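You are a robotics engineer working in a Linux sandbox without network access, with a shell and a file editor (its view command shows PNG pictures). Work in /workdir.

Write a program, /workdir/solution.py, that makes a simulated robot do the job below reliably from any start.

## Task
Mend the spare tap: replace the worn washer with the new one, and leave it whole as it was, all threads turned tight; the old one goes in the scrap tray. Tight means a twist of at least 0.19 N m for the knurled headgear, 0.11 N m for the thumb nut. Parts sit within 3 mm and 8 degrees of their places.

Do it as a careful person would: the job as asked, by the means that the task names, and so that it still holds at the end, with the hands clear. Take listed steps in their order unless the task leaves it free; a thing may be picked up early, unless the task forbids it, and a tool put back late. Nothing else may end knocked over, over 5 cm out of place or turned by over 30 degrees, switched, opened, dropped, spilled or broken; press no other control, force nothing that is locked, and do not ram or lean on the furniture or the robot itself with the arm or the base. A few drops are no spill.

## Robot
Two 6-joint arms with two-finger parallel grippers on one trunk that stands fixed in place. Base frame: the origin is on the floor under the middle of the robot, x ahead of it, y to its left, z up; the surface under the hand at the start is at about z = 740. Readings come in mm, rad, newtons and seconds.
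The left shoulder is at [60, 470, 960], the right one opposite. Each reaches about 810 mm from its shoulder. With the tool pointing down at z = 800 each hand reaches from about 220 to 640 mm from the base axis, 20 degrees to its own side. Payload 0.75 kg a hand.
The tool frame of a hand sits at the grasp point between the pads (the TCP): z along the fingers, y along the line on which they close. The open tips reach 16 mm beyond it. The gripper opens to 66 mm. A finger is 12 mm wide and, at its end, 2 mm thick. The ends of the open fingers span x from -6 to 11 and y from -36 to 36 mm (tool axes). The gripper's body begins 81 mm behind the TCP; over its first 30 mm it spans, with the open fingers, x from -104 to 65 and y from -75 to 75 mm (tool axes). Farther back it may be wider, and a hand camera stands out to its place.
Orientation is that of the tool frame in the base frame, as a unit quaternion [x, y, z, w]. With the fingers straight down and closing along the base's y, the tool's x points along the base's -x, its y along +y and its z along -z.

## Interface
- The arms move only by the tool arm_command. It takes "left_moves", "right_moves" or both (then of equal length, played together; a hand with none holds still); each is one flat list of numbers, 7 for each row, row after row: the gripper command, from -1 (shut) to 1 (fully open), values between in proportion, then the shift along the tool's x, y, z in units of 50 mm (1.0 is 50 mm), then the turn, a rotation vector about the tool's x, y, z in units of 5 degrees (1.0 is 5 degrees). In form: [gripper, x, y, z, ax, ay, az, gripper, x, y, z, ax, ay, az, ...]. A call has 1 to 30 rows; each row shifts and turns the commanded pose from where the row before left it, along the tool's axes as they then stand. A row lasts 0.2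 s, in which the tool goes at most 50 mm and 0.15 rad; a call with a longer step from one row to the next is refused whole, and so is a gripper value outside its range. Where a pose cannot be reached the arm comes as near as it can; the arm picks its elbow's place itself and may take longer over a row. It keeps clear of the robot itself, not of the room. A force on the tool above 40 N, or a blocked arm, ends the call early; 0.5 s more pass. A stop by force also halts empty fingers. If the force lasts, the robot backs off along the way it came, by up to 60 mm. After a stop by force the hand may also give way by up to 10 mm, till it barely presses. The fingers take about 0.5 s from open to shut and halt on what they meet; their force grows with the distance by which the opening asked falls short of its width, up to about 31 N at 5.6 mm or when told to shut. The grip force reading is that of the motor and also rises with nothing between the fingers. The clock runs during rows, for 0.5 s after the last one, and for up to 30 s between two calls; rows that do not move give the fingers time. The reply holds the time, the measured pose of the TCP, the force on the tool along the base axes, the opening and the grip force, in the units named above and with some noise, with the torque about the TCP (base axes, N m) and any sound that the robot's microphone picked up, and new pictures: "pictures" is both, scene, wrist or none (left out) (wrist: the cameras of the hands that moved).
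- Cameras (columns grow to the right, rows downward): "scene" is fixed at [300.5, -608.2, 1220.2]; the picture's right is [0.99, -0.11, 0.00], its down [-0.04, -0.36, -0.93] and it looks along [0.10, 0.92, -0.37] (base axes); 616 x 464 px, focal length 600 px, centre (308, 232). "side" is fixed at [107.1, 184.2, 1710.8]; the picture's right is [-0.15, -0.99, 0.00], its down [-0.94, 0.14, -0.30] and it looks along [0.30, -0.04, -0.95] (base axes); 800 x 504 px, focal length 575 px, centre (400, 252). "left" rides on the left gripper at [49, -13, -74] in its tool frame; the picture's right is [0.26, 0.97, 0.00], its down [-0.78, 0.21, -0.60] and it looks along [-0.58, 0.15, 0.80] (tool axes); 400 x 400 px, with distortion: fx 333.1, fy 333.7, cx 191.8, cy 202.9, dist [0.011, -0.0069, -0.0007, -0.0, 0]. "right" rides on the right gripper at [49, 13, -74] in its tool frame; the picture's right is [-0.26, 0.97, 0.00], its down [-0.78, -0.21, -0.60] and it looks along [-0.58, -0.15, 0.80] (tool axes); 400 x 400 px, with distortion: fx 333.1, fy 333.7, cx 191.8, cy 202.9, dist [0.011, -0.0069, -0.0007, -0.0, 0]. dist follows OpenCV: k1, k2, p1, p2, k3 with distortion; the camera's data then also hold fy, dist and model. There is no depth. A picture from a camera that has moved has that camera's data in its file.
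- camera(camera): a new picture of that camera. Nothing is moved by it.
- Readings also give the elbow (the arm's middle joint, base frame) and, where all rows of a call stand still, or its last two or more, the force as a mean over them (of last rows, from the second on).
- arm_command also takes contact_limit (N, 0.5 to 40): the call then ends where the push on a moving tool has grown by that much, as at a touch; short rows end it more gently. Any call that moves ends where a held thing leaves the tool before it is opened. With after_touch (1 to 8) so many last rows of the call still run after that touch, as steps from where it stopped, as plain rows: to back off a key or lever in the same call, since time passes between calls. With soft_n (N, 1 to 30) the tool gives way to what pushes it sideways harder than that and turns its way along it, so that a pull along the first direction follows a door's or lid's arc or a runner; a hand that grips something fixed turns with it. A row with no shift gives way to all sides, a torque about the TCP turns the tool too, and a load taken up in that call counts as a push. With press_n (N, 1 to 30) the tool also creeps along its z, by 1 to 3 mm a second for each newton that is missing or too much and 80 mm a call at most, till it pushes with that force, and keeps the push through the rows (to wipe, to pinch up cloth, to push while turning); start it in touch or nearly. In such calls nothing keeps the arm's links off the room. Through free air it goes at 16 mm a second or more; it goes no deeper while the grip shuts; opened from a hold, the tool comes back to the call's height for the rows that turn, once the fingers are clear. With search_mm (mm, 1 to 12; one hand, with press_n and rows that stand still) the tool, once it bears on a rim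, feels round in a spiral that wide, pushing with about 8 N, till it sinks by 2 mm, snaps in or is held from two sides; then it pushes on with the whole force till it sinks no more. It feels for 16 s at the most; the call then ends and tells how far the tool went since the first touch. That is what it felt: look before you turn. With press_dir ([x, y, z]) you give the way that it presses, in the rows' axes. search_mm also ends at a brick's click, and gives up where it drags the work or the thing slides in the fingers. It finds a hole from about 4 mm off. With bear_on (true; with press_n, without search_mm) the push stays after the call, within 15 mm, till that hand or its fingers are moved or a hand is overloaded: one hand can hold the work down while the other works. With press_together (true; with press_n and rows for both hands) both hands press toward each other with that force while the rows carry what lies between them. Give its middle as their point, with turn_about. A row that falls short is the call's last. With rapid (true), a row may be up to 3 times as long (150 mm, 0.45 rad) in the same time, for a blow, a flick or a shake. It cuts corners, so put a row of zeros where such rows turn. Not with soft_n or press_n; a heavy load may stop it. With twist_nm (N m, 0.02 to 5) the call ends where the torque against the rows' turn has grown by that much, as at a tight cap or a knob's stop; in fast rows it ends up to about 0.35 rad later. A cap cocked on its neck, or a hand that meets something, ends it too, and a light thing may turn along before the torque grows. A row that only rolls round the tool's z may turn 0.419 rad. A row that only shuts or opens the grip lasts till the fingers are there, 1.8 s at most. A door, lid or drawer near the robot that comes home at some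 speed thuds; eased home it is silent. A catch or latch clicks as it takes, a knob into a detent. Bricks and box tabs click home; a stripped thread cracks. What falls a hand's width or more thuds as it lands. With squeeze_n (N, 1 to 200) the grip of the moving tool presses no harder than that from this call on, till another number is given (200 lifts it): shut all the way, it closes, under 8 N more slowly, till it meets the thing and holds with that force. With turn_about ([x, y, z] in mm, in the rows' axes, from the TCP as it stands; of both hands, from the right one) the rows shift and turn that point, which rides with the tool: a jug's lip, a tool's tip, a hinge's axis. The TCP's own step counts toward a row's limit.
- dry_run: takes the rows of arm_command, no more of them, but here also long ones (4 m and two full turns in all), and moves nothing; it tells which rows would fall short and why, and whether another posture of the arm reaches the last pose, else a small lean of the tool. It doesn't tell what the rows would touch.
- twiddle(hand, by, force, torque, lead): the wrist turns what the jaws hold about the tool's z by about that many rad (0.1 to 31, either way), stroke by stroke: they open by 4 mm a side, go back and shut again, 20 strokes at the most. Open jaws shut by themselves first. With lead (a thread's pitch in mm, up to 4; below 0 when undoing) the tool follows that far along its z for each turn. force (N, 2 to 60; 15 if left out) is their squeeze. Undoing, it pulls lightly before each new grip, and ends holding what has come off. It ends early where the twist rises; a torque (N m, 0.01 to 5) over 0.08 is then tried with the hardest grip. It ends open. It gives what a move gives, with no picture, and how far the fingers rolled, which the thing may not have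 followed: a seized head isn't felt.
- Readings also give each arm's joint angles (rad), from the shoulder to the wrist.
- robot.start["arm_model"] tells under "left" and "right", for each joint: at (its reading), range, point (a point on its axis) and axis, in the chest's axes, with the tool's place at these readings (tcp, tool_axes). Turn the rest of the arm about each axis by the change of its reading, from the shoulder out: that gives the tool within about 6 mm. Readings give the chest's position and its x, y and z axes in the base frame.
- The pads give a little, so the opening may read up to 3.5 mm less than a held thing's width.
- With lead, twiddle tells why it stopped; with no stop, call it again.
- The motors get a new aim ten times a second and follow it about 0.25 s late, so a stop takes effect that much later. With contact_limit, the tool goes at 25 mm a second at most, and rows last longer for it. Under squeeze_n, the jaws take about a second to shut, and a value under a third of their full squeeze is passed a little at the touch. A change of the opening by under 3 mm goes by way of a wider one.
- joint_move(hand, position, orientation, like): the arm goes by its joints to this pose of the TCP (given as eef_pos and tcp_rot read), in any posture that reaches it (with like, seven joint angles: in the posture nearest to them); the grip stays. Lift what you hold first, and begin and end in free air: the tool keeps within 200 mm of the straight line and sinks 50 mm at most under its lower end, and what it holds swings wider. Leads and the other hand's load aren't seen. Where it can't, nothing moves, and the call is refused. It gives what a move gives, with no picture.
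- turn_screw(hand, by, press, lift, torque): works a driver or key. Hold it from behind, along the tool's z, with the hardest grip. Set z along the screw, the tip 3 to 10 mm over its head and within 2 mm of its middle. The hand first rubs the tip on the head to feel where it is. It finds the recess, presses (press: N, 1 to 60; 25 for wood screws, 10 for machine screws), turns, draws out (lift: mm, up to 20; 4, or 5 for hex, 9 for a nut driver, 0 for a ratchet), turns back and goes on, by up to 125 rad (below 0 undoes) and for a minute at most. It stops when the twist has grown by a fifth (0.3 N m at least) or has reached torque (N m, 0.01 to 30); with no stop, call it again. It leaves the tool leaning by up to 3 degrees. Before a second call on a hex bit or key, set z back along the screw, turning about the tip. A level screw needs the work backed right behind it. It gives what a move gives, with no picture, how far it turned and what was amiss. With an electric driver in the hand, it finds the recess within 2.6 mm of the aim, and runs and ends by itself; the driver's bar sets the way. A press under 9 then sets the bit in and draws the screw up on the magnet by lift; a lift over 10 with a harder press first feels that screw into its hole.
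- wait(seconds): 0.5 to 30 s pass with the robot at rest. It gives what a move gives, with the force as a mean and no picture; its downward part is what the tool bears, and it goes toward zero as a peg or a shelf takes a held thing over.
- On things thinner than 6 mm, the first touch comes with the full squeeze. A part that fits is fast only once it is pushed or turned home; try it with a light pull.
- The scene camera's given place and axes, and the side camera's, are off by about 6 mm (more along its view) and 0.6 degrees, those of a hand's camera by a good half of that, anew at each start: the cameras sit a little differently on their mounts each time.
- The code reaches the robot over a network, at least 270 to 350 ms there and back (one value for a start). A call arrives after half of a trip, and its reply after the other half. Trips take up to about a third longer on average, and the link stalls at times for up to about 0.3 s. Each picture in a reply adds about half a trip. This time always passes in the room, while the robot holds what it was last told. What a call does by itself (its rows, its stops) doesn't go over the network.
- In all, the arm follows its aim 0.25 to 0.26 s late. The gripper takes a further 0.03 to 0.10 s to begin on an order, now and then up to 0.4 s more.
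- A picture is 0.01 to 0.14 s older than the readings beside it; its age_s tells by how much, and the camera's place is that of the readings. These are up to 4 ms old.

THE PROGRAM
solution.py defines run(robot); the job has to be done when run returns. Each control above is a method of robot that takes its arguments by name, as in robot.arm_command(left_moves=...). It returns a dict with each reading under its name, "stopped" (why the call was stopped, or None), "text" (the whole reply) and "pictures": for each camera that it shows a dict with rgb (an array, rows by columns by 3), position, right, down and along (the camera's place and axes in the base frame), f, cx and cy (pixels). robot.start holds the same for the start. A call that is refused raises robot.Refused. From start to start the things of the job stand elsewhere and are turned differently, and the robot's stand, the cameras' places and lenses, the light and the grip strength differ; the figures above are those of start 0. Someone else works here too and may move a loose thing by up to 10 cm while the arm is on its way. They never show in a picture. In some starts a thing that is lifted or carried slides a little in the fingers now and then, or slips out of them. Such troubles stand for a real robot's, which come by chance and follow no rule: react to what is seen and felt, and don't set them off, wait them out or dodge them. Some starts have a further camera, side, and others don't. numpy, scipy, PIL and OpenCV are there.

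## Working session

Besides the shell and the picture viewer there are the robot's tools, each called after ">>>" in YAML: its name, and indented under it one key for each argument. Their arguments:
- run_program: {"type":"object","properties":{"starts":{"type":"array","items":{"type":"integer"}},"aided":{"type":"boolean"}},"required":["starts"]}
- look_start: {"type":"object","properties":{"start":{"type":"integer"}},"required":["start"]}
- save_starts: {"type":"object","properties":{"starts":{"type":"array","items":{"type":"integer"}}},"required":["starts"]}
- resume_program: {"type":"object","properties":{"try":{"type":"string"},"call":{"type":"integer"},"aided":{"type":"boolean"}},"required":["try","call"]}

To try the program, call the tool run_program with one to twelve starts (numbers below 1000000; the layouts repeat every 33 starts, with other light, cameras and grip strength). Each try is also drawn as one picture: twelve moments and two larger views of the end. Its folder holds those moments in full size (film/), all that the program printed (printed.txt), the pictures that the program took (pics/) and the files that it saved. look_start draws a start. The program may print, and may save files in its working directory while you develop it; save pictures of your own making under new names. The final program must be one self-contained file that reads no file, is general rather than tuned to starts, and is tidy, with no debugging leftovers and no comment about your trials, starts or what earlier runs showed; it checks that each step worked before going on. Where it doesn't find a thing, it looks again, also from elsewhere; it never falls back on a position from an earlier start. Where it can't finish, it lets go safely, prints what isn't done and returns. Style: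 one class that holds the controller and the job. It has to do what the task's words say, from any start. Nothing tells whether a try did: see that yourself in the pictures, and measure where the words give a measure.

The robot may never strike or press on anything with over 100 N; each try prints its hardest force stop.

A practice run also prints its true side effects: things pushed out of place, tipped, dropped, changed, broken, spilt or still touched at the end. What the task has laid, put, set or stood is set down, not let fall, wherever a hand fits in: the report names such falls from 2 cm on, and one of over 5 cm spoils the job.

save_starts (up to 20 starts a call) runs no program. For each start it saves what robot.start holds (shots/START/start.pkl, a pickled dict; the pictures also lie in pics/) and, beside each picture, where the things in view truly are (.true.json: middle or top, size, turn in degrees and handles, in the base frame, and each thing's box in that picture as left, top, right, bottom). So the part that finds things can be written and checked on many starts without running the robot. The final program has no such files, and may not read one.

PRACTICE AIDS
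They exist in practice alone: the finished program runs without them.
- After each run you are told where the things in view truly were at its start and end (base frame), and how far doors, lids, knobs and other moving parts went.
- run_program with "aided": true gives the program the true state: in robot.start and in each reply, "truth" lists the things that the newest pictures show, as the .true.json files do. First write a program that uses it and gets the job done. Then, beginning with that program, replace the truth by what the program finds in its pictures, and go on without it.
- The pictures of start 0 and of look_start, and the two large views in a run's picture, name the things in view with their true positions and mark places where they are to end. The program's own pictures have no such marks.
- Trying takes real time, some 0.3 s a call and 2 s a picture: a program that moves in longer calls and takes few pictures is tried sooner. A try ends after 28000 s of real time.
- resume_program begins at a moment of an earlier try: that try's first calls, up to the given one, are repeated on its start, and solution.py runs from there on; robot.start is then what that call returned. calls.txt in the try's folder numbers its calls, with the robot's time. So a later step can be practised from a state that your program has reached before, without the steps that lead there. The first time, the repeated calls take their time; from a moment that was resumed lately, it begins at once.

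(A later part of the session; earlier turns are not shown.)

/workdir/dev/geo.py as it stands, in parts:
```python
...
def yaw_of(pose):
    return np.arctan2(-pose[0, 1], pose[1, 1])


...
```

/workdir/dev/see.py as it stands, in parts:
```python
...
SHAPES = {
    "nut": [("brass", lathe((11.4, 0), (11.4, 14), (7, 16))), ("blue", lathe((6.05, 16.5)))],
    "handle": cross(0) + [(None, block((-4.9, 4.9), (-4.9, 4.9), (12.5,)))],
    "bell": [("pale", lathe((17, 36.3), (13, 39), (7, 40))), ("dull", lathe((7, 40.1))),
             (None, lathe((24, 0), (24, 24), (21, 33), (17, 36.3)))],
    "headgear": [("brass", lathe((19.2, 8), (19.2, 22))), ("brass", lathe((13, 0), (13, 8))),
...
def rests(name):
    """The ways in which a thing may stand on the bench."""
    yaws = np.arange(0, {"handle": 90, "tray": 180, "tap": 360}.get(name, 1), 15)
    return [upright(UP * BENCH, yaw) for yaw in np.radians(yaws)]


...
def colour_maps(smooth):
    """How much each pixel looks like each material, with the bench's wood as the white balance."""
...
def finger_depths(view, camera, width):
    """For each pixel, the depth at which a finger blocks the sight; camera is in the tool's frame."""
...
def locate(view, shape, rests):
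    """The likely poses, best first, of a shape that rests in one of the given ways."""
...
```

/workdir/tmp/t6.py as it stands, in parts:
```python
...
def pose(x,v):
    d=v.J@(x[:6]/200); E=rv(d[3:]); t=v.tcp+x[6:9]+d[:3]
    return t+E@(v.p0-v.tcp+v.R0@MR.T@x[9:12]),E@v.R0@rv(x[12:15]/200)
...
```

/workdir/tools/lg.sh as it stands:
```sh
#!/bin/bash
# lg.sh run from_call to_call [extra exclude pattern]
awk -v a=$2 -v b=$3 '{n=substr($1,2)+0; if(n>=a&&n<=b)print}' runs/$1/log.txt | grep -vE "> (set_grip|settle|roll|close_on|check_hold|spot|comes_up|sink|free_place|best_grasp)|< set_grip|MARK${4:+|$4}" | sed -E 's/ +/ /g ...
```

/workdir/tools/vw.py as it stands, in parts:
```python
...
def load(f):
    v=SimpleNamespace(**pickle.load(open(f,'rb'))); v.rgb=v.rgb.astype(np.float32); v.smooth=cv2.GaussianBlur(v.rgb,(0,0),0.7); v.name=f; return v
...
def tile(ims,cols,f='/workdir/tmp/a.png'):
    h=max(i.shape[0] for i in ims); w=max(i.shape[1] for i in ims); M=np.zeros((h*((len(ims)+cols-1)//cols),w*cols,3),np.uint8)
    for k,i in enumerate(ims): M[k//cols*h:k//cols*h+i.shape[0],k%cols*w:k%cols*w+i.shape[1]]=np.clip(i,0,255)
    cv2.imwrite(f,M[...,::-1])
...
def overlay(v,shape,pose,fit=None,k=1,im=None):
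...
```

```bash
cd /workdir && tools/lg.sh 028_start3 215 400 "regrip|close_on" | sed -E 's/ l\[[^]]*\]> j/> j/; s/\] \[[^]]*\] </] </' | cut -c1-140
```

```text
215 · look 33 new washer [-81. -115.] z0.0 y-128.0 t0
216 · trim [-1.99 1.77 -0.56] <[-77.13 -119.34 41.66] y-22> j0.80 F[-3.9 6.6 0.2] Mz 0.06 w 29.6
217 · trim [-0.28 1.38 -0.88] <[-78.72 -118.97 41.98] y-22> j0.79 F[-3.2 5.8 -0.5] Mz 0.05 w 29.6
218 · trim [-0.71 -0.92 4.06] <[-78.28 -116.83 37.04] y-22> j0.79 F[0.2 0. -1.3] Mz -0.05 w 29.6
219 · move [-3.08 1.36 3.6] <[-76.08 -118.93 37.5] y-21> j0.81 F[2.8 -7.3 -1.5] Mz -0.01 w 29.6
221 · move [-0.04 0.54 3.49] <[-76.29 -119.69 59.07] y-21> j0.81 F[2. -6.3 -3.4] Mz 0.03 w 10.6
222 · look 34 new washer [-81. -116.] z21.0 y-128.0 t0
222 < check_hold view34 in_hand [4.92 0.67 36.37] tilt [2.12 -1.08] part <[-80.76 -117.25 22.72] y-0 l[-2.16 -0.25]> w 10.6 score 0.97
222 > offer new washer
223 · move [0.12 -2.12 4.7] <[-76.31 -117.77 128.64] y-21> j0.81 F[0.8 -1.2 -2.3] Mz 0.0 w 10.6
224 · move [1.48 -0.61 -2.34] <[2.48 -4.15 135.72] y-52> j-0.00 F[1. -0.6 -1.4] Mz 0.03 w 10.6
225 · move [-1.07 0.56 -2.75] <[4.64 -5.29 130.97] y-52> j0.00 F[1.4 -1.7 0.3] Mz -0.02 w 10.6
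226 · look 35 new washer [2. -1.] z94.0 y-159.0 t2
226 < check_hold view35 in_hand [5.64 0.53 35.42] tilt [2.51 -1.36] part <[0.55 -0.09 95.72] y-31 l[-0.89 0.48]> w 10.6 score 0.51
226 > thread_on -0.91 [0. 0. 0.]
227 · move [0.36 0.74 -2.92] <[4.12 -6.12 120.1] y-52> j-0.00 F[0.8 -1.8 -1.] Mz 0.0 w 10.6
228 · trim [-0.03 -0.01 -1.57] <[4.52 -5.52 118.73] y-52> j-0.00 F[-0.1 0.1 -1.5] Mz 0.08 w 10.6
229 · trim [1.67 -0.53 0.62] <[3.09 -5.08 116.48] y-52> j-0.01 F[1. -0.8 -1.] Mz -0.09 w 10.6
230 · trim [-0.3 1.12 0.89] <[4.77 -6.51 116.29] y-52> j-0.01 F[4.9 -6.9 -0.7] Mz -0.05 w 10.6
231 · trim [-0.91 -0.24 0.14] <[5.28 -5.23 117.04] y-52> j-0.00 F[3.6 -3.8 -0.3] Mz 0.0 w 10.6
232 · trim [0.45 -0.87 0.5] <[4. -4.73 116.65] y-52> j-0.00 F[1.7 -3.9 -1.4] Mz 0.03 w 10.6
233 · trim [1.18 -1.65 0.18] <[3.4 -4.01 116.94] y-52> j-0.00 F[1.8 -1.1 -0.2] Mz -0.01 w 10.6
234 · trim [0.03 -0.2 -0.59] <[4.51 -5.41 109.72] y-52> j0.00 F[1.8 -2.6 -1.2] Mz 0.03 w 10.6
234 < sink True 
235 · move [-0.3 -0.04 -2.63] <[4.99 -5.46 95.76] y-52> j-0.01 F[-3.3 4. 0.2] Mz 0.06 w 10.6
236 · trim [-0.19 0.17 -2.11] <[4.97 -5.64 95.23] y-52> j-0.01 F[-2.6 2.5 0.8] Mz 0.04 w 10.6
237 · trim [-0.27 0.4 -2.08] <[4.95 -5.76 95.23] y-52> j-0.01 F[1. -2.8 2.2] Mz 0.04 w 10.6
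237 < sink True 
237 < thread_on True 
239 · move [0.21 -0.5 -0.23] <[6.11 -6.48 115.26] y-52> j-0.01 F[-0.8 1.7 -0.8] Mz 0.03 w 29.6
239 > inspect new washer
240 · move [-1.04 1.07 0.55] <[7.11 -7.5 124.45] y-52> j-0.01 F[6.2 -6.8 -1.6] Mz -0.03 w 29.6
241 · move [0.78 -0.79 -0.9] <[-2.66 12.65 125.9] y-81> j-0.50 F[1. -2.1 0.1] Mz 0.02 w 29.6
242 · look 36 new washer [1. 0.] z58.0 y-159.0 t0
242 < inspect {pose=<[-2.46 -0.09 67.98] y0 l[0. 0.]> score=0.32 rise=9.98} 
242 > put_on headgear
242 > fetch headgear
243 < best_grasp <[-45.94 85.19 28.] y-50 l[0. 0.]> 
244 · move [1.24 -0.37 -2.02] <[-56.88 97.04 127.02] y-50> j0.02 F[1.6 -0.9 -0.9] Mz -0.03 w 65.6
245 · move [0.61 -0.18 -1.15] <[-56.24 96.8 94.15] y-50> j0.02 F[-0.2 -0.2 -1.4] Mz -0.01 w 65.6
246 · look 37 headgear [-43. 85.] z0.0 y179.0 t0
246 < spot {pose=<[-45.29 84.03 0.] y-0 l[0. 0.]> score=0.92} 
248 · move [1.16 -0.92 -0.9] <[-46.13 84.56 98.9] y-50> j0.01 F[-2.3 2.4 -0.5] Mz 0.0 w 51.5
249 · move [-1.84 0.03 -1.03] <[-43.16 83.64 29.03] y-49> j0.02 F[1.3 -1.8 -1.] Mz -0.01 w 51.5
250 · look 38 headgear [-43. 85.] z0.0 y179.0 t0
251 · trim [0.11 0.81 -0.69] <[-46.16 83.27 30.76] y-50> j-0.01 F[-1.2 -0.6 -0.4] Mz 0.03 w 51.5
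252 · trim [-0.91 -0.41 -0.94] <[-45.2 84.43 31.01] y-50> j0.00 F[-0.9 0.9 -0.2] Mz -0.04 w 51.5
253 · trim [0.41 -0.48 1.09] <[-46.43 84.48 28.98] y-50> j0.00 F[0.1 0.2 -1.7] Mz -0.07 w 51.5
254 · trim [0.01 0.78 0.21] <[-46.05 83.27 29.86] y-50> j-0.00 F[-2.1 1.7 -0.6] Mz 0.0 w 51.5
256 · move [-1.12 0.16 1.16] <[-45.02 82.71 53.78] y-50> j-0.01 F[0.2 -1.5 -3.6] Mz 0.04 w 37.3
257 · look 39 headgear [-43. 84.] z24.0 y179.0 t0
257 < check_hold view39 in_hand [0.55 0.26 27.85] tilt [1.47 -1.27] part <[-45.65 83.23 25.94] y-50 l[-0.94 0.45]> w 37.3 score 0.87
257 > offer headgear
258 · move [1.26 -2.36 1.79] <[-46.25 84.96 135.06] y-50> j0.00 F[-3. 3.9 -3.1] Mz -0.01 w 37.3
259 · move [-1.22 -1.39 1.37] <[1.8 2.51 137.46] y52> j1.81 F[-0.8 -0.3 -2.1] Mz -0.03 w 37.3
260 · look 40 headgear [2. 2.] z107.0 y-79.0 t1
260 < check_hold view40 in_hand [-0.42 0.55 28.33] tilt [2.87 -1.15] part <[1.59 2.32 109.12] y52 l[-0.8 -1.22]> w 37.3 score 0.72
260 > thread_on 0.77 [0. 0. 0.]
261 · move [-0.53 -1.25 2.6] <[1.21 1.84 126.72] y44> j1.65 F[3.1 -1.7 -2.6] Mz -0.02 w 37.3
262 · trim [-0.16 0.05 1.55] <[0.88 0.74 127.77] y44> j1.65 F[2.2 -2.5 -2.2] Mz -0.02 w 37.3
263 · trim [0.86 -0.09 1.17] <[-0.01 0.86 128.14] y44> j1.65 F[0. -1.5 -1.3] Mz 0.06 w 37.3
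264 · trim [0.05 -0.82 1.04] <[0.69 1.55 128.28] y44> j1.65 F[-1.8 2.3 -2.1] Mz 0.01 w 37.3
265 · trim [0.02 0.15 0.65] <[0.7 0.64 128.67] y44> j1.65 F[-0.5 -0.2 -2.3] Mz 0.09 w 37.3
266 · trim [1.2 -2.2 1.93] <[-0.15 2.51 119.39] y44> j1.65 F[-1. 1.5 -2.7] Mz -0.01 w 37.3
266 < sink True 
267 · move [-1.56 1. 2.47] <[2.28 -0.27 107.85] y44> j1.65 F[4.9 -6. 0.1] Mz 0.02 w 37.3
268 · trim [0.57 -0.24 1.97] <[0.31 0.85 108.35] y44> j1.65 F[0.3 -1.4 -1.8] Mz 0.04 w 37.3
269 · trim [-0.4 0. 1.66] <[1.21 0.64 108.66] y44> j1.65 F[2.9 -2.9 -2.8] Mz 0.02 w 37.3
270 · trim [-0.21 -0.3 0.96] <[1.02 0.94 109.36] y44> j1.64 F[1.5 -1.4 -2.1] Mz 0.07 w 37.3
271 · trim [1.02 0.01 -2.63] <[-0.11 0.55 105.95] y44> j1.64 F[-0.9 0.8 2.1] Mz 0.09 w 37.1
272 · trim [1.02 0.01 -2.63] <[-0.11 0.55 105.95] y44> j1.64 F[-4.8 4.4 1.4] Mz 0.06 w 37.1
272 < sink False 
272 < thread_on False 
272 > draw_out
273 · move [-2.25 1.62 1.96] <[2.83 -0.89 116.18] y44> j1.65 F[3.5 -3.6 -1.9] Mz -0.04 w 37.1
274 · trim [-1.23 1.58 1.78] <[1.94 -0.87 116.36] y44> j1.64 F[3.9 -3.5 -2.1] Mz -0.05 w 37.1
275 · move [1.13 -2.16 3.61] <[-0.26 2.57 126.72] y44> j1.65 F[0.8 -1.1 -2.7] Mz 0.01 w 37.1
276 · trim [1.41 -1.62 2.55] <[-0.48 2.18 127.77] y44> j1.65 F[-2.6 2.1 -3.] Mz 0.04 w 37.1
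277 · move [-0.3 0.48 1.64] <[-0.24 1.67 135.69] y44> j1.65 F[3.5 -3.7 -1.2] Mz 0.04 w 37.1
278 · move [0.01 -0.86 1.98] <[0.67 1.51 137.34] y52> j1.79 F[2.8 -2.4 -1.8] Mz 0.02 w 37.1
279 · look 41 headgear [1. 1.] z107.0 y-78.0 t0
279 < check_hold view41 in_hand [-0.99 0.57 29.] tilt [4.7 -0.8] part <[0.31 1.28 108.33] y98 l[-1.25 -1.5]> w 37.1 score 0.72
279 > thread_on 0.77 [0. 0. 0.]
280 · move [1.89 -0.55 2.49] <[-0.65 1.25 127.5] y45> j1.63 F[-1.6 0.6 -1.6] Mz 0.02 w 37.1
281 · trim [0.6 -0.74 2.35] <[0.46 1.42 127.64] y44> j1.62 F[0.9 -1.4 -1.8] Mz 0.0 w 37.1
282 · trim [-0.61 0.62 2.06] <[1.54 0.21 127.93] y44> j1.62 F[3.1 -3.4 -2.] Mz 0.01 w 37.1
283 · trim [0.49 -0.84 1.85] <[0.57 1.53 128.14] y44> j1.62 F[0.9 0.8 -1.2] Mz -0.1 w 37.1
284 · trim [0.48 -0.74 1.55] <[0.57 1.42 128.44] y44> j1.62 F[1.5 -0.3 -2.9] Mz 0.0 w 37.1
285 · trim [0.58 -0.74 1.35] <[0.48 1.42 128.64] y44> j1.62 F[0.7 -1.3 -2.3] Mz -0.01 w 37.1
286 · trim [-0.52 0.62 1.26] <[1.46 0.2 128.73] y44> j1.62 F[1.8 -2.8 -2.] Mz 0.0 w 37.1
287 · trim [0.82 -1.62 0.84] <[0.41 2.06 121.15] y44> j1.62 F[-2.5 2.7 -3.1] Mz -0.04 w 37.1
287 < sink True 
288 · move [-0.81 0.47 1.9] <[1.95 0.25 109.09] y44> j1.61 F[4.2 -5.2 -2.7] Mz -0.03 w 37.1
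289 · trim [0.53 -0.21 1.91] <[0.76 0.87 109.08] y44> j1.62 F[-1.2 0.3 -3.6] Mz 0.06 w 37.1
290 · trim [-0.66 0.55 1.52] <[1.83 0.25 109.47] y44> j1.61 F[1.8 -2. -2.4] Mz 0.01 w 37.1
291 · trim [0.87 0.16 1.22] <[0.45 0.57 109.76] y44> j1.61 F[0.4 -2.4 -2.1] Mz 0.04 w 37.1
292 · trim [0.69 -0.47 1.11] <[0.68 1.09 109.87] y44> j1.61 F[-0.1 -0.1 -2.4] Mz 0.0 w 37.1
293 · trim [0.63 -0.67 1.] <[0.68 1.28 109.99] y44> j1.61 F[-3.8 4. -2.1] Mz 0.01 w 37.1
294 · trim [-0.88 -0.46 0.37] <[2.01 1.05 110.62] y44> j1.62 F[-4.3 4.4 -2.7] Mz -0.06 w 37.1
295 · trim [0.51 -0.49 -2.2] <[0.85 0.99 106.19] y44> j1.61 F[-6.5 8. 0.5] Mz 0.06 w 37.3
296 · trim [0.4 -0.39 -2.2] <[0.95 0.89 106.19] y44> j1.61 F[1.1 0.6 6.2] Mz -0.14 w 37.3
296 < sink True 
297 · trim [0.34 -0.39 -2.22] <[0.96 0.87 106.2] y44> j1.62 F[-5.1 6.6 3.2] Mz -0.09 w 37.3
298 · trim [0.34 -0.39 -2.22] <[0.96 0.87 106.2] y44> j1.62 F[-1.4 3.2 5.7] Mz 0.06 w 37.3
298 < sink True 
298 < thread_on True 
298 > catches
299 < roll True <[-1.51 0.56 105.31] y162> j-2.61 F[-7.7 7.8 2.9] Mz 0.16 w 37.1
300 · trim [-0.05 -0.08 5.89] <[-1.51 0.64 105.43] y162> j-2.61 F[2.3 -3.5 -3.] Mz 0.08 w 37.1
301 · trim [0.05 -0.18 5.89] <[-1.61 0.74 105.43] y162> j-2.61 F[2.7 -2.4 -5.6] Mz 0.08 w 37.1
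302 < comes_up False 
302 < catches True 
302 > screw_home headgear 4.40
304 < roll True <[-0.65 -1.89 106.28] y101> j2.61 F[4.4 -4.6 0.2] Mz -0.09 w 52.2
305 · move [-0.48 -1.58 0.01] <[0.44 2.03 102.39] y101> j2.69 F[-1.7 2.1 -0.3] Mz 0.01 w 52.2
306 · trim [-0.57 -0.29 -0.36] <[0.51 0.82 102.76] y101> j2.68 F[0.7 -0.6 0.4] Mz 0.03 w 52.2
308 < roll True <[-1.21 -0.26 101.4] y161> j-2.55 F[2.9 -4.9 -0.1] Mz 0.17 w 37.3
310 < roll True <[-0.38 -0.19 101.86] y97> j2.61 F[2.4 -1.9 -0.9] Mz -0.08 w 52.3
312 < roll True <[-0.99 -0.67 100.82] y157> j-2.62 F[2.7 -3.5 0.1] Mz 0.1 w 37.4
314 < roll True <[-0.58 0.02 101.05] y97> j2.62 F[1.5 -3.4 -1.9] Mz -0.03 w 52.5
315 · trim [-0.15 -0.03 0.3] <[0.1 0.5 98.78] y97> j2.62 F[-0.3 0.9 -1.] Mz -0.05 w 52.5
317 !! arm_command {'stopped': 'stopped in row 12 (left hand): the torque grew by the amount asked; the commanded pose is now the measured o
317 < roll False <[-2.29 -1.42 97.96] y-145> j-1.61 F[-2.9 3.8 0.3] Mz -0.19 w 37.3
317 > tighten headgear
319 < roll True <[-2.09 -1.72 97.65] y33> j1.50 F[1. -1.3 1.6] Mz -0.02 w 52.0
320 < roll True <[-1.8 -2.33 97.65] y30> j1.45 F[1.7 -2.6 0.3] Mz 0.02 w 52.0
321 < roll True <[-2.79 -1. 97.54] y27> j1.41 F[0.1 0.3 -0.6] Mz 0.09 w 52.0
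322 < roll True <[-2.88 -1.1 97.64] y24> j1.35 F[-2.5 1.5 -0.7] Mz 0.05 w 52.0
323 < roll True <[-2.91 -1.52 97.63] y21> j1.30 F[0.4 -1.5 0.] Mz 0.07 w 52.0
325 < roll True <[-1.7 -1.62 97.46] y19> j1.26 F[2.6 -3.6 0.2] Mz 0.07 w 52.0
326 · trim [1.63 -0.39 0.47] <[-1.16 0.47 97.53] y19> j1.26 F[-1.3 -0.6 -0.3] Mz 0.02 w 52.0
327 · trim [-0.34 0.27 0.54] <[0.73 -0.17 97.46] y19> j1.27 F[-2.4 2. -0.3] Mz 0.0 w 52.0
329 < roll True <[1.32 -0.08 97.57] y16> j1.22 F[1.9 -3.5 2.] Mz 0.42 w 37.0
330 < roll True <[1.4 -0.17 97.56] y13> j1.16 F[1.6 -3.9 1.5] Mz 0.45 w 37.0
330 < tighten True 
332 · move [0.25 -0.88 3.86] <[0.19 1.99 113.5] y12> j1.15 F[-2.1 2.2 -1.1] Mz 0.06 w 51.8
332 > inspect headgear
333 · move [0.35 -1.82 1.72] <[-0.12 3.75 172.28] y12> j1.15 F[-1.7 2.1 -1.7] Mz 0.0 w 51.8
334 · move [-1.31 0.89 0.76] <[-0.61 11. 173.24] y-81> j-0.50 F[3.8 -4.1 -1.2] Mz -0.01 w 51.8
335 · look 42 headgear [0. 0.] z70.0 y-89.0 t0
335 < inspect {pose=<[-0.27 -0.18 69.66] y0 l[-0. -0.]> score=0.46 rise=-0.34} 
335 > put_on bell
335 > fetch bell
336 < best_grasp <[163.4 211.4 29.] y26 l[0. 0.]> 
337 · move [3.85 -4.83 -1.03] <[146.1 209.76 175.03] y26> j0.81 F[0.1 0.4 -0.5] Mz 0.02 w 65.9
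338 · move [0.13 -0.71 -4.78] <[149.73 205.59 98.78] y26> j0.81 F[-2.1 1.1 -0.6] Mz -0.05 w 65.9
339 · look 43 bell [166. 207.] z0.0 y3.0 t0
339 < spot {pose=<[161.43 210.42 -0.] y-0 l[0. 0.]> score=0.89} 
341 · move [1.83 1.05 -1.85] <[161.39 210.24 63.95] y26> j0.80 F[-2.2 -0.8 0.] Mz 0.01 w 65.9
342 · trim [0.06 -0.15 0.5] <[163.09 211.39 61.6] y26> j0.80 F[1.6 -0.5 -1.4] Mz -0.02 w 65.9
343 · move [1.54 0.64 0.61] <[161.74 210.64 28.39] y26> j0.80 F[-5.6 2.4 -0.6] Mz 0.01 w 65.9
344 · look 44 bell [166. 207.] z0.0 y3.0 t0
345 · trim [-0.72 0.24 0.39] <[164.56 211.54 25.55] y26> j0.81 F[0. -0.3 -0.5] Mz -0.03 w 65.9
346 · trim [-0.8 0.36 0.3] <[164.64 211.44 25.64] y26> j0.81 F[0.7 -1.3 -1.] Mz 0.05 w 65.9
347 · trim [0.51 -0.32 0.27] <[163.38 212.07 25.67] y26> j0.81 F[0. 0.1 -1.] Mz 0.0 w 65.9
348 · trim [0.31 -0.23 0.07] <[163.58 211.97 25.87] y26> j0.81 F[-4.1 2.3 -0.1] Mz -0.06 w 65.9
350 · move [-0.55 0.47 2.48] <[164.65 211.31 48.58] y26> j0.80 F[4.5 -0.9 -3.7] Mz -0.03 w 47.4
351 · look 45 bell [165. 208.] z22.0 y3.0 t0
351 < check_hold view45 in_hand [3.92 1.3 28.56] tilt [-0.98 0.81] part <[160.67 211.03 20.] y93 l[0.29 0.69]> w 47.4 score 0.85
351 > offer bell
352 · move [0.8 -1. -0.31] <[163.98 212.26 186.85] y26> j0.80 F[2.7 -0.3 -1.7] Mz -0.03 w 47.4
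353 · move [2. 2.31 -3.42] <[-1.58 -6.12 189.97] y-53> j0.03 F[-6. 7.8 -1.2] Mz -0.02 w 47.4
354 · move [-3.55 4.53 -1.17] <[4.15 -8.1 149.79] y-52> j0.03 F[2. -3.5 0.] Mz 0.01 w 47.4
355 · look 46 bell [3. -6.] z121.0 y-75.0 t1
355 < check_hold view46 in_hand [3.16 0.23 28.52] tilt [-1.05 -0.1] part <[3.16 -5.79 121.21] y15 l[-0.97 -0.24]> w 47.4 score 0.76
355 > thread_on -0.91 [0. 0. 0.]
356 · move [-1.38 0.02 0.62] <[2.85 -2.08 137.96] y-52> j0.02 F[1.4 -2.8 -2.] Mz 0.03 w 47.4
357 · trim [0.93 -0.95 0.55] <[0.86 -1.23 138.01] y-52> j0.00 F[-0.9 1.1 -0.1] Mz 0.0 w 47.4
358 · trim [-0.32 -1.48 0.58] <[1.88 -0.77 137.98] y-52> j0.01 F[-2.2 2.3 -1.] Mz -0.05 w 47.4
359 · trim [-1.34 1.58 0.48] <[2.82 -3.48 138.11] y-52> j0.01 F[1.6 -2. -0.2] Mz 0.03 w 47.4
360 · trim [0.74 0.36 0.6] <[1.02 -2.33 137.97] y-52> j0.00 F[-2.6 1.9 -0.7] Mz 0.03 w 47.4
361 · trim [-1.53 -0.53 0.62] <[3.05 -1.56 137.96] y-52> j0.01 F[0.8 -1. -0.5] Mz 0.01 w 47.4
362 · trim [0.2 0.39 0.5] <[1.52 -2.34 138.08] y-52> j0.01 F[0.1 -1.5 0.] Mz 0.07 w 47.4
363 · trim [1.07 -0.29 2.48] <[0.94 -1.98 128.05] y-52> j0.00 F[1.2 -1.1 -2.] Mz -0.1 w 47.4
363 < sink True 
364 · trim [0.73 -1.09 1.66] <[1.39 -1.35 122.85] y-52> j0.00 F[-0.5 -1.2 -1.7] Mz 0.02 w 47.4
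365 · move [0.19 -1.28 2.41] <[1.45 -0.98 122.15] y-52> j0.01 F[0.3 -0.1 -0.6] Mz -0.04 w 47.4
366 · trim [-0.15 -0.13 1.52] <[1.65 -2.01 123.05] y-52> j0.01 F[0.6 -2.6 0.] Mz 0.06 w 47.4
367 · trim [-0.2 -0.67 1.42] <[1.75 -1.49 123.15] y-52> j0.01 F[0.4 -2.1 -0.2] Mz -0.01 w 47.4
368 · trim [0.38 -0.36 1.35] <[1.25 -1.78 123.22] y-52> j0.00 F[-1.1 -0.1 -0.1] Mz -0.08 w 47.4
369 · trim [0.09 -0.76 1.25] <[1.54 -1.37 123.33] y-52> j0.01 F[0.7 -2.2 -0.6] Mz 0.02 w 47.4
370 · trim [0.22 -0.42 1.06] <[1.43 -1.67 123.51] y-52> j0.01 F[-2.2 1.4 -0.4] Mz 0.03 w 47.4
371 · trim [1.18 -0.81 2.76] <[0.74 -1.52 113.78] y-52> j0.01 F[-1. 0.5 -1.6] Mz 0.06 w 47.4
371 < sink True 
372 · trim [0.47 -0.33 0.57] <[1.55 -2.1 105.95] y-52> j0.01 F[-1. 0.8 1.3] Mz 0.07 w 47.4
372 < sink True 
372 < thread_on True 
374 · move [0.12 -1.83 4.02] <[1.91 -1.08 121.91] y-52> j0.01 F[-2.4 2.9 -2.1] Mz 0.06 w 65.9
374 > inspect bell
375 · move [1.7 -1.25 1.77] <[0.28 0.16 172.23] y-52> j0.01 F[-1.6 1.8 -2.2] Mz 0.08 w 65.9
376 · move [-2.76 0.73 -0.87] <[0.83 11.11 174.87] y-81> j-0.50 F[4. -4.8 0.3] Mz -0.01 w 65.9
377 · look 47 bell [1. 0.] z78.0 y-75.0 t0
377 < inspect {pose=<[0.57 0.18 78.05] y0 l[0. 0.]> score=0.84 rise=0.05} 
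377 > put_on handle
377 > square_yaw
378 · move [-1.63 -1.49 0.03] <[1.61 1.48 173.97] y-115> j-1.08 F[1.5 -0.8 0.] Mz -0.06 w 65.9
379 · move [-1.33 -1.06 0.26] <[1.33 1.08 167.74] y-115> j-1.08 F[0.3 -0.8 -1.2] Mz 0.01 w 65.9
380 · look 48 handle [156. 77.] z0.0 y-124.0 t0
381 · move [0.24 0.41 -0.13] <[1.1 0.68 174.13] y-115> j-1.09 F[-0.3 -1.2 -1.2] Mz 0.03 w 65.9
382 · move [-1.82 -0.5 -0.25] <[1.83 0.49 174.25] y-81> j-0.48 F[0.9 -1.6 -0.4] Mz 0.0 w 65.9
383 · move [-1.88 -0.61 -1.07] <[1.87 0.58 169.07] y-81> j-0.48 F[2.1 -2.7 -0.3] Mz -0.05 w 65.9
384 · look 49 handle [156. 77.] z0.0 y-124.0 t0
385 · move [-0.38 1.07 -0.36] <[2.22 -0.44 174.36] y-81> j-0.48 F[0.8 -1.3 -1.] Mz 0.04 w 65.9
386 · move [-0.71 0.27 -0.52] <[0.71 -0.23 174.52] y-46> j0.12 F[0.1 -1. 0.] Mz 0.01 w 65.9
387 · move [-0.32 -0.29 0.57] <[0.35 0.28 167.43] y-47> j0.11 F[-0.6 0.6 0.1] Mz 0.04 w 65.9
388 · look 50 handle [156. 77.] z0.0 y-124.0 t0
388 < square_yaw 0.00 
388 > fetch handle
389 < best_grasp <[153.79 76.71 18.] y-79 l[0. 0.]> 
390 · move [-0.82 1.51 -1.55] <[2.02 -0.96 175.55] y-47> j0.11 F[1.6 -4.4 0.] Mz 0.08 w 65.9
391 · move [3.07 -3.97 -1.11] <[147.99 95.43 175.11] y-79> j-0.81 F[-8. 5.4 -1.3] Mz 0.02 w 65.9
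392 · move [-1.73 -0.4 -4.77] <[152.65 91.86 87.77] y-79> j-0.81 F[-3.8 3.6 0.5] Mz 0.04 w 65.9
393 · look 51 handle [156. 77.] z0.0 y-124.0 t0
393 < spot {pose=<[153.34 80.6 -0.] y56 l[0. -0.]> score=0.93} 
395 · move [-1.01 -2.74 -0.11] <[154.94 80.43 34.61] y-79> j-0.78 F[-8.6 5.6 -0.5] Mz 0.0 w 49.9
396 · trim [-1.57 0.05 -0.12] <[155.5 77.74 34.62] y-79> j-0.79 F[0.1 -0.5 -0.3] Mz 0.08 w 49.9
397 · trim [0.22 0.82 -1.46] <[153.8 76.99 35.96] y-79> j-0.79 F[-2.2 1.5 1.] Mz 0.02 w 49.9
398 · move [-0.66 -1.31 0.38] <[154.58 78.96 17.62] y-79> j-0.79 F[-5.8 3.7 0.8] Mz 0.01 w 49.9
399 · look 52 handle [156. 77.] z0.0 y-124.0 t0
400 · trim [-1.08 -0.86 2.2] <[154.49 77.69 14.04] y-79> j-0.79 F[-2.7 2.2 -1.1] Mz 0.0 w 49.9
```

```bash
cd /workdir && sed -i "s/| cut -c1-170/| sed -E 's\/ l\\\\[[^]]*\\\\]> j\/> j\/; s\/\\\\] \\\\[[^]]*\\\\] <\/] <\/; s\/· \/\/' | cut -c1-150/" tools/lg.sh && tail -1 tools/lg.sh; grep -n "take_off headgear" runs/028_start0/log.txt; tools/lg.sh 028_start0 140 262 "regrip|close_on" | head -70
```

```text
awk -v a=$2 -v b=$3 '{n=substr($1,2)+0; if(n>=a&&n<=b)print}' runs/$1/log.txt | grep -vE "> (set_grip|settle|roll|close_on|check_hold|spot|comes_up|sink|free_place|best_grasp)|< set_grip|MARK${4:+|$4}" | sed -E 's/ +/ /g; s/\[ /[/g; s/ \]/]/g; s/ F\[/ F[/; s/ j5 / j/; s/^\[([0-9]+) [0-9]+s\]/\1/' | sed -E 's/ l\[[^]]*\]> j/> j/; s/\] \[[^]]*\] </] </; s/· //' | cut -c1-150
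348:[158 363s]    > take_off headgear
140 trim [-0.25 -0.12 1.22] <[1.68 -1.32 105.78] y-46> j0.00 F[-1.3 0.9 -0.6] Mz 0.04 w 65.6
141 > draw_out
142 move [1.33 -0.77 3.78] <[1.25 -0.99 113.08] y-46> j-0.00 F[0.3 -1.4 -1.8] Mz 0.08 w 47.3
143 trim [0.87 -1.12 1.72] <[1.56 -0.57 115.16] y-46> j0.00 F[-0.8 0.7 -1.1] Mz 0.01 w 47.3
144 move [1.75 -1.58 4.28] <[0.92 -0.26 123.56] y-46> j-0.00 F[1.2 -1.1 -2.] Mz 0.0 w 47.3
145 trim [0.98 -0.21 3.3] <[1.53 -1.44 124.57] y-46> j0.00 F[1.5 -2.3 -1.1] Mz 0.05 w 47.3
146 move [1.4 -2.2 4.14] <[1.18 0.29 134.71] y-46> j0.00 F[-4.3 3.3 -2.3] Mz -0.02 w 47.3
147 trim [0.57 -1.14 3.64] <[1.9 -0.61 135.23] y-46> j-0.00 F[0.2 0.2 -2.1] Mz -0.03 w 47.3
148 move [0.73 -1.22 5.17] <[1.34 0.45 180.68] y-46> j-0.00 F[3.9 -4. -0.5] Mz -0.02 w 47.3
149 look 23 bell [0. 2.] z153.0 y-90.0 t1
149 < check_hold view23 in_hand [2.25 -0.34 27.6] tilt [-0.41 0.33] part <[-0.72 2.08 153.11] y-0 l[1.05 -0.59]> w 47.3 score 0.87
149 < free_place <[-49.05 206.99 27.62] y-28 l[0.52 0.1]> 
149 > stand <[-49.05 206.99 27.62] y-28 l[0.52 0.1]>
150 move [0.92 0.34 -0.22] <[0.55 0.12 185.81] y-46> j-0.00 F[-5.4 5.5 -3.1] Mz 0.05 w 47.3
151 move [2.34 1.4 -2.59] <[-51.65 205.79 188.21] y-28> j0.02 F[0.3 -0.7 -1.2] Mz 0.02 w 47.3
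152 move [-0.15 1.95 -2.44] <[-49.03 205.23 60.07] y-28> j0.01 F[3.1 -2.8 -2.1] Mz 0.07 w 47.3
153 look 24 bell [-53. 205.] z32.0 y-73.0 t1
153 < check_hold view24 in_hand [1.36 -0.29 27.74] tilt [-0.34 0.23] part <[-49.99 205.47 32.31] y17 l[-0.37 0.35]> w 47.3 score 0.86
154 move [1.91 0.07 -0.22] <[-51.62 207.29 31.96] y-28> j0.01 F[-2.9 1. -0.4] Mz 0.03 w 47.3
155 trim [0.14 0.93 -0.63] <[-50.06 206.52 27.89] y-28> j0.01 F[1. -0.8 -0.9] Mz 0.0 w 47.3
157 move [-0.39 0.5 -2.42] <[-49.34 206.1 49.99] y-28> j0.02 F[2.1 -1.7 -0.9] Mz 0.06 w 66.0
158 move [1.82 -1.67 0.77] <[-51.08 207.75 173.23] y-29> j-0.00 F[0.1 -0.5 -2.2] Mz -0.04 w 66.0
158 > take_off headgear
158 > take_from_tap headgear
158 > inspect headgear
159 move [-2.17 -3.06 2.18] <[-1.08 14.5 171.82] y-74> j-0.50 F[-3.5 4.7 -2.3] Mz -0.04 w 66.0
160 look 25 headgear [0. 0.] z70.0 y-90.0 t0
160 < inspect {pose=<[-0.04 -0.31 69.99] y0 l[0. -0.]> score=0.48 rise=-0.01} 
160 > unscrew headgear 0
160 > reach_for headgear 70 -3.41
162 move [-2.75 0.64 3.] <[2.26 -0.49 171.] y165> j-2.61 F[4.8 -5.6 0.8] Mz 0.06 w 52.0
163 move [-1.38 -0.28 -1.15] <[0.86 0.44 119.15] y165> j-2.61 F[3.4 -3. 0.7] Mz 0.0 w 52.0
164 trim [0.84 -1.12 1.42] <[-1.25 1.23 116.58] y165> j-2.61 F[0.2 -0.1 -1.5] Mz 0.02 w 52.0
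165 trim [-0.75 0.33 1.11] <[0.27 -0.16 116.89] y165> j-2.61 F[3.2 -3.9 -0.3] Mz 0.03 w 52.0
166 move [0.31 -2.09 0.24] <[-0.78 2.18 97.76] y165> j-2.61 F[-3.7 2.7 0.7] Mz 0.02 w 52.0
167 trim [-1.11 -0.22 0.41] <[0.56 0.42 97.59] y165> j-2.61 F[3.8 -4.8 0.5] Mz 0.01 w 52.0
168 trim [1.19 -0.48 1.44] <[-1.63 0.68 96.56] y164> j-2.62 F[4.5 -3.9 -0.4] Mz 0.0 w 52.0
169 trim [0.79 -1.02 1.48] <[-1.25 1.19 96.52] y165> j-2.62 F[0.4 -0.4 -0.1] Mz 0.02 w 52.0
170 trim [0.96 -0.39 1.56] <[-1.43 0.6 96.44] y165> j-2.61 F[-3.1 2.2 1.] Mz 0.03 w 52.0
172 < roll True <[-1.33 0.6 96.64] y165> j-2.61 F[-2.1 2.2 -1.2] Mz 0.02 w 52.0
174 < roll True <[-0.53 0.6 98.03] y104> j2.61 F[-0.6 0.1 0.8] Mz -0.15 w 36.9
176 < roll True <[-0.64 1.01 97.91] y165> j-2.60 F[1. -0.8 0.4] Mz 0.08 w 51.9
178 < roll True <[-0.54 0.68 99.03] y104> j2.61 F[-0.5 0.4 2.3] Mz -0.16 w 37.2
180 < roll True <[-0.13 -0.3 98.64] y166> j-2.60 F[-2. 0. 0.4] Mz 0.08 w 52.1
181 trim [0.55 -0.32 1.67] <[-1.02 0.57 99.67] y165> j-2.61 F[3.4 -3.5 -0.1] Mz 0.03 w 52.1
183 < roll True <[-0.94 0.79 101.02] y105> j2.63 F[-1. -0.2 -0.5] Mz -0.14 w 37.4
185 < roll True <[-0.94 0.8 100.12] y165> j-2.61 F[1.1 -3.2 -1.] Mz 0.09 w 52.4
186 trim [1.36 -0.65 2.75] <[-1.84 0.88 100.25] y165> j-2.62 F[2.5 -2.9 -0.9] Mz 0.0 w 52.4
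187 trim [0.75 -1.59 1.69] <[-1.25 1.78 101.31] y165> j-2.61 F[-1.5 0. -0.4] Mz 0.04 w 52.4
188 trim [-0.46 0.72 1.63] <[-0.1 -0.39 101.36] y165> j-2.62 F[5.7 -8.1 -0.8] Mz 0.03 w 52.4
190 < roll True <[-0.11 -0.3 102.25] y104> j2.61 F[5.2 -5.3 0.] Mz -0.13 w 36.9
192 < roll True <[-0.01 -0.4 102.06] y165> j-2.61 F[3.8 -4.7 0.7] Mz 0.07 w 51.9
193 trim [1.64 -1.79 3.57] <[-2.14 2. 100.43] y165> j-2.61 F[-0.5 0.4 -0.5] Mz 0.01 w 51.9
194 trim [1.42 -1.74 1.26] <[-1.93 1.99 102.74] y165> j-2.61 F[1. -0.6 -1.2] Mz 0.03 w 51.9
195 trim [0.13 0.11 0.95] <[-0.71 0.22 103.05] y165> j-2.61 F[3.1 -3.7 -0.1] Mz 0.02 w 51.9
197 trim [-0.01 -0.06 5.8] <[-1.2 0.53 103.36] y165> j-2.61 F[8.8 -8.6 -2.8] Mz 0.03 w 37.0
198 trim [1.56 -2.21 3.83] <[-2.62 2.51 105.34] y165> j-2.62 F[4.6 -4.2 -2.2] Mz -0.03 w 37.0
199 < comes_up False 
200 < roll True <[-2.81 3.1 105.25] y104> j2.61 F[2.5 -1.7 -0.4] Mz -0.11 w 37.0
202 < roll True <[-3.53 4.09 105.13] y165> j-2.61 F[3.3 -3.9 -0.2] Mz 0.12 w 52.0
203 trim [1.81 -1.68 2.31] <[-2.37 2.04 101.69] y165> j-2.61 F[-0.8 0.5 -0.7] Mz 0.04 w 52.0
204 move [1.51 -2.96 1.32] <[-1.9 3.02 102.68] y165> j-2.61 F[-5.8 6.8 -0.3] Mz -0.01 w 52.0
205 trim [-1.16 0.69 0.87] <[0.65 -0.45 103.13] y165> j-2.60 F[3.4 -4. -0.2] Mz 0.06 w 52.0
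207 trim [-0.05 -0.2 4.61] <[0.65 -0.05 104.52] y165> j-2.61 F[6.5 -5.6 -1.1] Mz -0.05 w 37.2
208 trim [1.52 -1.31 3.91] <[-0.77 0.93 105.22] y165> j-2.60 F[5.4 -6.4 -0.2] Mz -0.01 w 37.2
209 < comes_up False 
210 !! arm_command {'stopped': 'stopped in row 5 (left hand): the force on the tool passed its limit at 40 N (the readings are from after the stop); t
210 < roll False <[-0.67 0.43 105.63] y-135> j-1.56 F[-3.6 3.4 -1.6] Mz 0.11 w 36.9
212 < roll True <[-0.27 0.24 105.42] y164> j-2.62 F[2.2 -2.4 0.2] Mz 0.09 w 51.9
214 trim [0.1 -0. 5.8] <[-0.46 -0.16 105.64] y164> j-2.62 F[5. -4.9 -0.7] Mz -0.03 w 36.9
```

```bash
cd /workdir && n=$(grep "put_on new washer" runs/028_start1/log.txt | head -1 | sed -E 's/\[([0-9]+).*/\1/'); tools/lg.sh 028_start1 $n $((n+45)) "regrip|close_on" | head -70
```

```text
213 move [-1.65 0.55 -0.27] <[59.6 163.34 113.27] y-31> j-0.09 F[4.8 -1.9 -2.8] Mz -0.04 w 29.6
213 > put_on new washer
213 > fetch new washer
214 < best_grasp <[117.45 -85.41 41.25] y-49 l[12.87 -14.78]> 
215 move [-1.05 -1.22 0.66] <[109.22 -73.64 112.35] y-49> j-0.06 F[-5.1 6. -0.9] Mz 0.07 w 65.6
216 move [-0.52 0.28 0.7] <[108.71 -75.08 100.43] y-49> j-0.07 F[-1.2 0.7 -0.4] Mz -0.06 w 65.6
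217 look 32 new washer [118. -88.] z0.0 y89.0 t0
217 < spot {pose=<[117.62 -86.84 -0.] y-0 l[-0. 0.]> score=0.95} 
219 move [-0.31 -0.95 1.15] <[117.24 -85.11 60.11] y-49> j-0.06 F[-1.5 2.2 0.1] Mz 0.01 w 29.6
220 move [0.34 -1.42 1.15] <[116.61 -84.65 40.12] y-49> j-0.07 F[-6.1 6.7 1.1] Mz -0.02 w 29.6
221 look 33 new washer [118. -88.] z0.0 y89.0 t0
222 trim [0.52 -0.79 0.81] <[116.59 -85.36 40.6] y-49> j-0.07 F[-4.6 4.5 0.9] Mz 0.05 w 29.6
223 trim [-0.08 1.08 -0.88] <[117.18 -87.17 42.27] y-49> j-0.07 F[-4.4 4.9 0.2] Mz 0.05 w 29.6
224 trim [0.66 -1.39 3.42] <[116.51 -84.83 38.02] y-49> j-0.07 F[-4.9 5.4 -0.3] Mz -0.01 w 29.6
225 trim [-0.99 0.99 2.4] <[118.06 -87.08 38.98] y-49> j-0.07 F[1.4 -2.3 -1.3] Mz 0.07 w 29.6
227 move [1.53 -1.8 7.17] <[117.52 -85.99 57.29] y-49> j-0.07 F[2.1 -2.5 -2.4] Mz 0.03 w 10.5
228 look 34 new washer [117. -87.] z18.0 y89.0 t1
228 < check_hold view34 in_hand [13.64 0.15 36.59] tilt [-18.61 -0.46] part <[117.21 -85.59 18.24] y0 l[-0.7 0.37]> w 10.5 score 0.97
228 > offer new washer
229 move [1.36 -2.91 6.87] <[116.47 -83.68 126.71] y-49> j-0.07 F[-0.5 0.6 -2.5] Mz 0.02 w 10.5
230 move [-1.62 2.73 -3.38] <[1.97 -3.15 136.98] y-53> j-0.07 F[3.8 -6.3 -0.5] Mz 0.0 w 10.5
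231 move [2.22 0.37 -1.44] <[-1.27 -1.02 132.48] y-53> j-0.08 F[-1.7 1.2 -1.3] Mz 0.06 w 10.5
232 look 35 new washer [-2. -1.] z93.0 y86.0 t2
232 < check_hold view35 in_hand [14.14 -0.32 34.97] tilt [-18.2 -0.19] part <[-3.17 0.15 94.83] y-4 l[0.26 0.6]> w 10.5 score 0.56
232 > thread_on -0.93 [0. 0. 0.]
233 move [-1.97 0.26 -4.96] <[3.29 -1.58 124.63] y-53> j-0.06 F[1.1 -0.5 1.] Mz -0.02 w 10.5
234 trim [-0.29 0.82 -2.07] <[1.87 -2.27 121.72] y-53> j-0.08 F[-0.1 1. -0.4] Mz -0.07 w 10.5
235 trim [0.05 0.85 -0.07] <[1.75 -2.26 119.72] y-53> j-0.07 F[-0.4 -1. -0.9] Mz 0.02 w 10.5
236 trim [0.53 0.3 -0.08] <[1.26 -1.85 119.72] y-53> j-0.08 F[1.1 -2.4 -1.8] Mz 0.01 w 10.5
237 trim [0.15 0.01 -0.09] <[1.56 -1.56 119.73] y-53> j-0.07 F[-2. -0.5 -1.6] Mz 0.11 w 10.5
238 trim [-0.78 0.21 -3.8] <[2.34 -1.88 115.45] y-53> j-0.07 F[-1. -0.3 4.3] Mz 0.0 w 10.5
239 trim [-0.6 0.29 -3.71] <[2.24 -1.98 115.35] y-53> j-0.07 F[0.6 -1.3 2.8] Mz -0.02 w 10.5
239 < sink False 
239 < thread_on False 
239 > draw_out
240 move [0.44 1.39 -1.65] <[1.26 -2.67 122.31] y-53> j-0.07 F[0.2 -0.7 -0.3] Mz 0.03 w 10.5
241 move [0.11 -1.02 -1.03] <[1.06 -1.63 133.] y-53> j-0.07 F[0.3 1.7 -1.6] Mz 0.0 w 10.5
242 move [0.94 -0.86 0.7] <[0.77 -0.82 128.94] y-53> j-0.07 F[-2.3 3.3 -2.7] Mz -0.05 w 10.5
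243 look 36 new washer [0. 0.] z89.0 y86.0 t2
243 < check_hold view36 in_hand [14.78 -0.39 33.99] tilt [-17.74 -0.28] part <[-1.55 1.55 92.02] y-4 l[-0.4 0.17]> w 10.5 score 0.54
243 > thread_on -0.93 [0. 0. 0.]
244 move [1.08 0.43 -0.93] <[1.49 -2.83 119.83] y-53> j-0.07 F[-0.7 0.7 -2.4] Mz 0.01 w 10.5
245 trim [0.18 0.4 -0.24] <[2.29 -2.83 119.14] y-53> j-0.07 F[1.1 -2. -0.8] Mz 0.01 w 10.5
246 trim [0.16 0.6 -0.32] <[2.28 -2.94 119.23] y-53> j-0.08 F[2.2 -2.1 -1.] Mz -0.02 w 10.5
247 trim [0.06 0.6 -0.32] <[2.38 -2.94 119.23] y-53> j-0.08 F[2.1 -4.1 -0.9] Mz 0.04 w 10.5
248 trim [-0.35 -1.41 0.03] <[2.71 -1.23 118.86] y-53> j-0.07 F[2.6 -1.7 -1.2] Mz 0.01 w 10.5
249 trim [0.86 -0.85 0.04] <[1.7 -1.72 118.85] y-53> j-0.07 F[0.4 -0.3 -0.1] Mz -0.01 w 10.5
250 trim [-0.25 0.71 -0.41] <[2.57 -2.96 119.33] y-53> j-0.07 F[2.5 -2.5 -1.1] Mz 0.06 w 10.5
251 trim [-0.85 -0.05 -5.53] <[3.25 -2.35 116.43] y-53> j-0.08 F[-2. 4.2 6.] Mz 0.07 w 10.5
252 trim [-0.51 0.82 -5.32] <[2.94 -3.15 116.23] y-53> j-0.08 F[-2.4 4.6 3.5] Mz -0.04 w 10.5
252 < sink False 
252 < thread_on False 
252 > draw_out
253 move [-2.06 2.34 -0.78] <[4.27 -4.46 120.71] y-53> j-0.07 F[3.1 -5.3 -0.2] Mz 0.0 w 10.5
254 trim [1.1 0.38 -2.82] <[1.51 -2.71 122.72] y-53> j-0.08 F[0.1 -0.6 -0.6] Mz 0.01 w 10.5
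255 move [1.24 -2.78 0.54] <[0.31 -0.17 130.43] y-53> j-0.08 F[-2.1 2.9 -0.7] Mz 0.04 w 10.5
256 move [1.6 -2.06 0.83] <[1.1 -0.57 128.04] y-53> j-0.07 F[-2.3 2.7 -0.4] Mz 0.01 w 10.5
257 look 37 new washer [0. 1.] z87.0 y88.0 t5
257 < check_hold view37 in_hand [15.78 -0.46 34.17] tilt [-20.13 -0.11] part <[-2.21 2.73 90.69] y-4 l[1.85 -2.17]> w 10.5 score 0.54
257 > thread_on -0.93 [0.9 0. 0.]
258 move [0.32 -0.51 -0.47] <[2.74 -1.57 120.] y-53> j-0.08 F[1. -1.3 -1.2] Mz -0.03 w 10.5
```

```bash
cd /workdir && cat >> tools/vw.py <<'E'
def view(run,k):
    import see
    v=SimpleNamespace(**pickle.load(open(f'/workdir/runs/{run}/v{k:03d}.pkl','rb'))); v.smooth=v.smooth.astype(np.float32); v.rgb=v.smooth
    v.maps=see.colour_maps(v.smooth); v.blocked=see.finger_depths(v,v.camera,v.width); v.name=f'{run}/{k}'; return v
E
head -20 runs/028_start2/log.txt | cut -c1-150; cat > tmp/a.py <<'E'
import sys; sys.path.insert(0,'/workdir/tools')
from vw import *
from see import *
ims=[]
for k in range(2,10):
    v=view('028_start2',k); ss=locate(v,SHAPES['tap'],rests('tap')); im=overlay(v,None,None)
    for s in ss[:2]:
        print(k,s.pose[:3,3],np.degrees(yaw_of(s.pose)),s.score); im=overlay(v,SHAPES['tap'],s.pose,s.fit,1,im)
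    ims.append(im)
tile(ims,4)
E
python tmp/a.py
```

```text
[0 0s]  > mend
[0 0s]    > get_bearings
[2 10s]      · move [ 2.29  3.79 -1.1 ] [-1.14  0.64 -0.06] <[ 247.6 -404.  1101.1] y17 l[0.64 1.14]> j5 0.02 F[1.5 0.1 3.1] Mz -0.01 w 66.0
[3 10s]      · look 1 
[3 10s]      > look_down 390 -0.35 400
[4 15s]        · move [ 0.43  0.47 -0.07] [ 0.29 -0.22 -0.1 ] <[ 439.3  331.  1051.2] y-33 l[-22.66   7.8 ]> j5 -0.26 F[-2.4  0.9 -2.1] Mz -0.01 w 66.
[5 15s]        · look 2 
[5 15s]      < look_down view2 
[5 15s]      > look_down 390 -0.63 400
[6 18s]        · move [ 1.02  0.23 -2.55] [-0.17  0.4   0.3 ] <[ 385.7  231.9 1053.7] y-50 l[-18.9   14.23]> j5 -0.26 F[-8.2  5.9 -4. ] Mz -0.03 w 66.
[7 18s]        · look 3 
[7 18s]      < look_down view3 
[7 18s]      > look_down 390 -0.91 400
[8 21s]        · move [ 0.87 -0.17  4.8 ] [-0.79  0.1   0.23] <[ 307.7  151.4 1046.3] y-66 l[-14.57  19.55]> j5 -0.26 F[-3.   4.4 -4.6] Mz -0.06 w 66.
[9 21s]        · look 4 
[9 21s]      < look_down view4 
[9 21s]      > look_down 390 -1.19 400
[10 25s]        · move [ 0.05  2.59 -6.79] [0.97 0.49 0.25] <[ 211.    92.8 1058. ] y-82 l[-8.44 21.26]> j5 -0.26 F[-0.5  1.5  1.1] Mz -0.05 w 66.0
[11 25s]        · look 5 
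[11 25s]      < look_down view5 
3 [375.24 141.19 740.  ] 72.89433281461427 0.26774712295621894
4 [367.41 127.   740.  ] -0.8821294648405712 0.3500033271911984
5 [389.97 141.97 740.  ] 119.99999999999999 0.0
7 [357.14 144.05 740.  ] -1.2243656284386462 0.5131532413325797
8 [372.17 133.26 740.  ] -1.1590190195489019 0.4419405038489962
```

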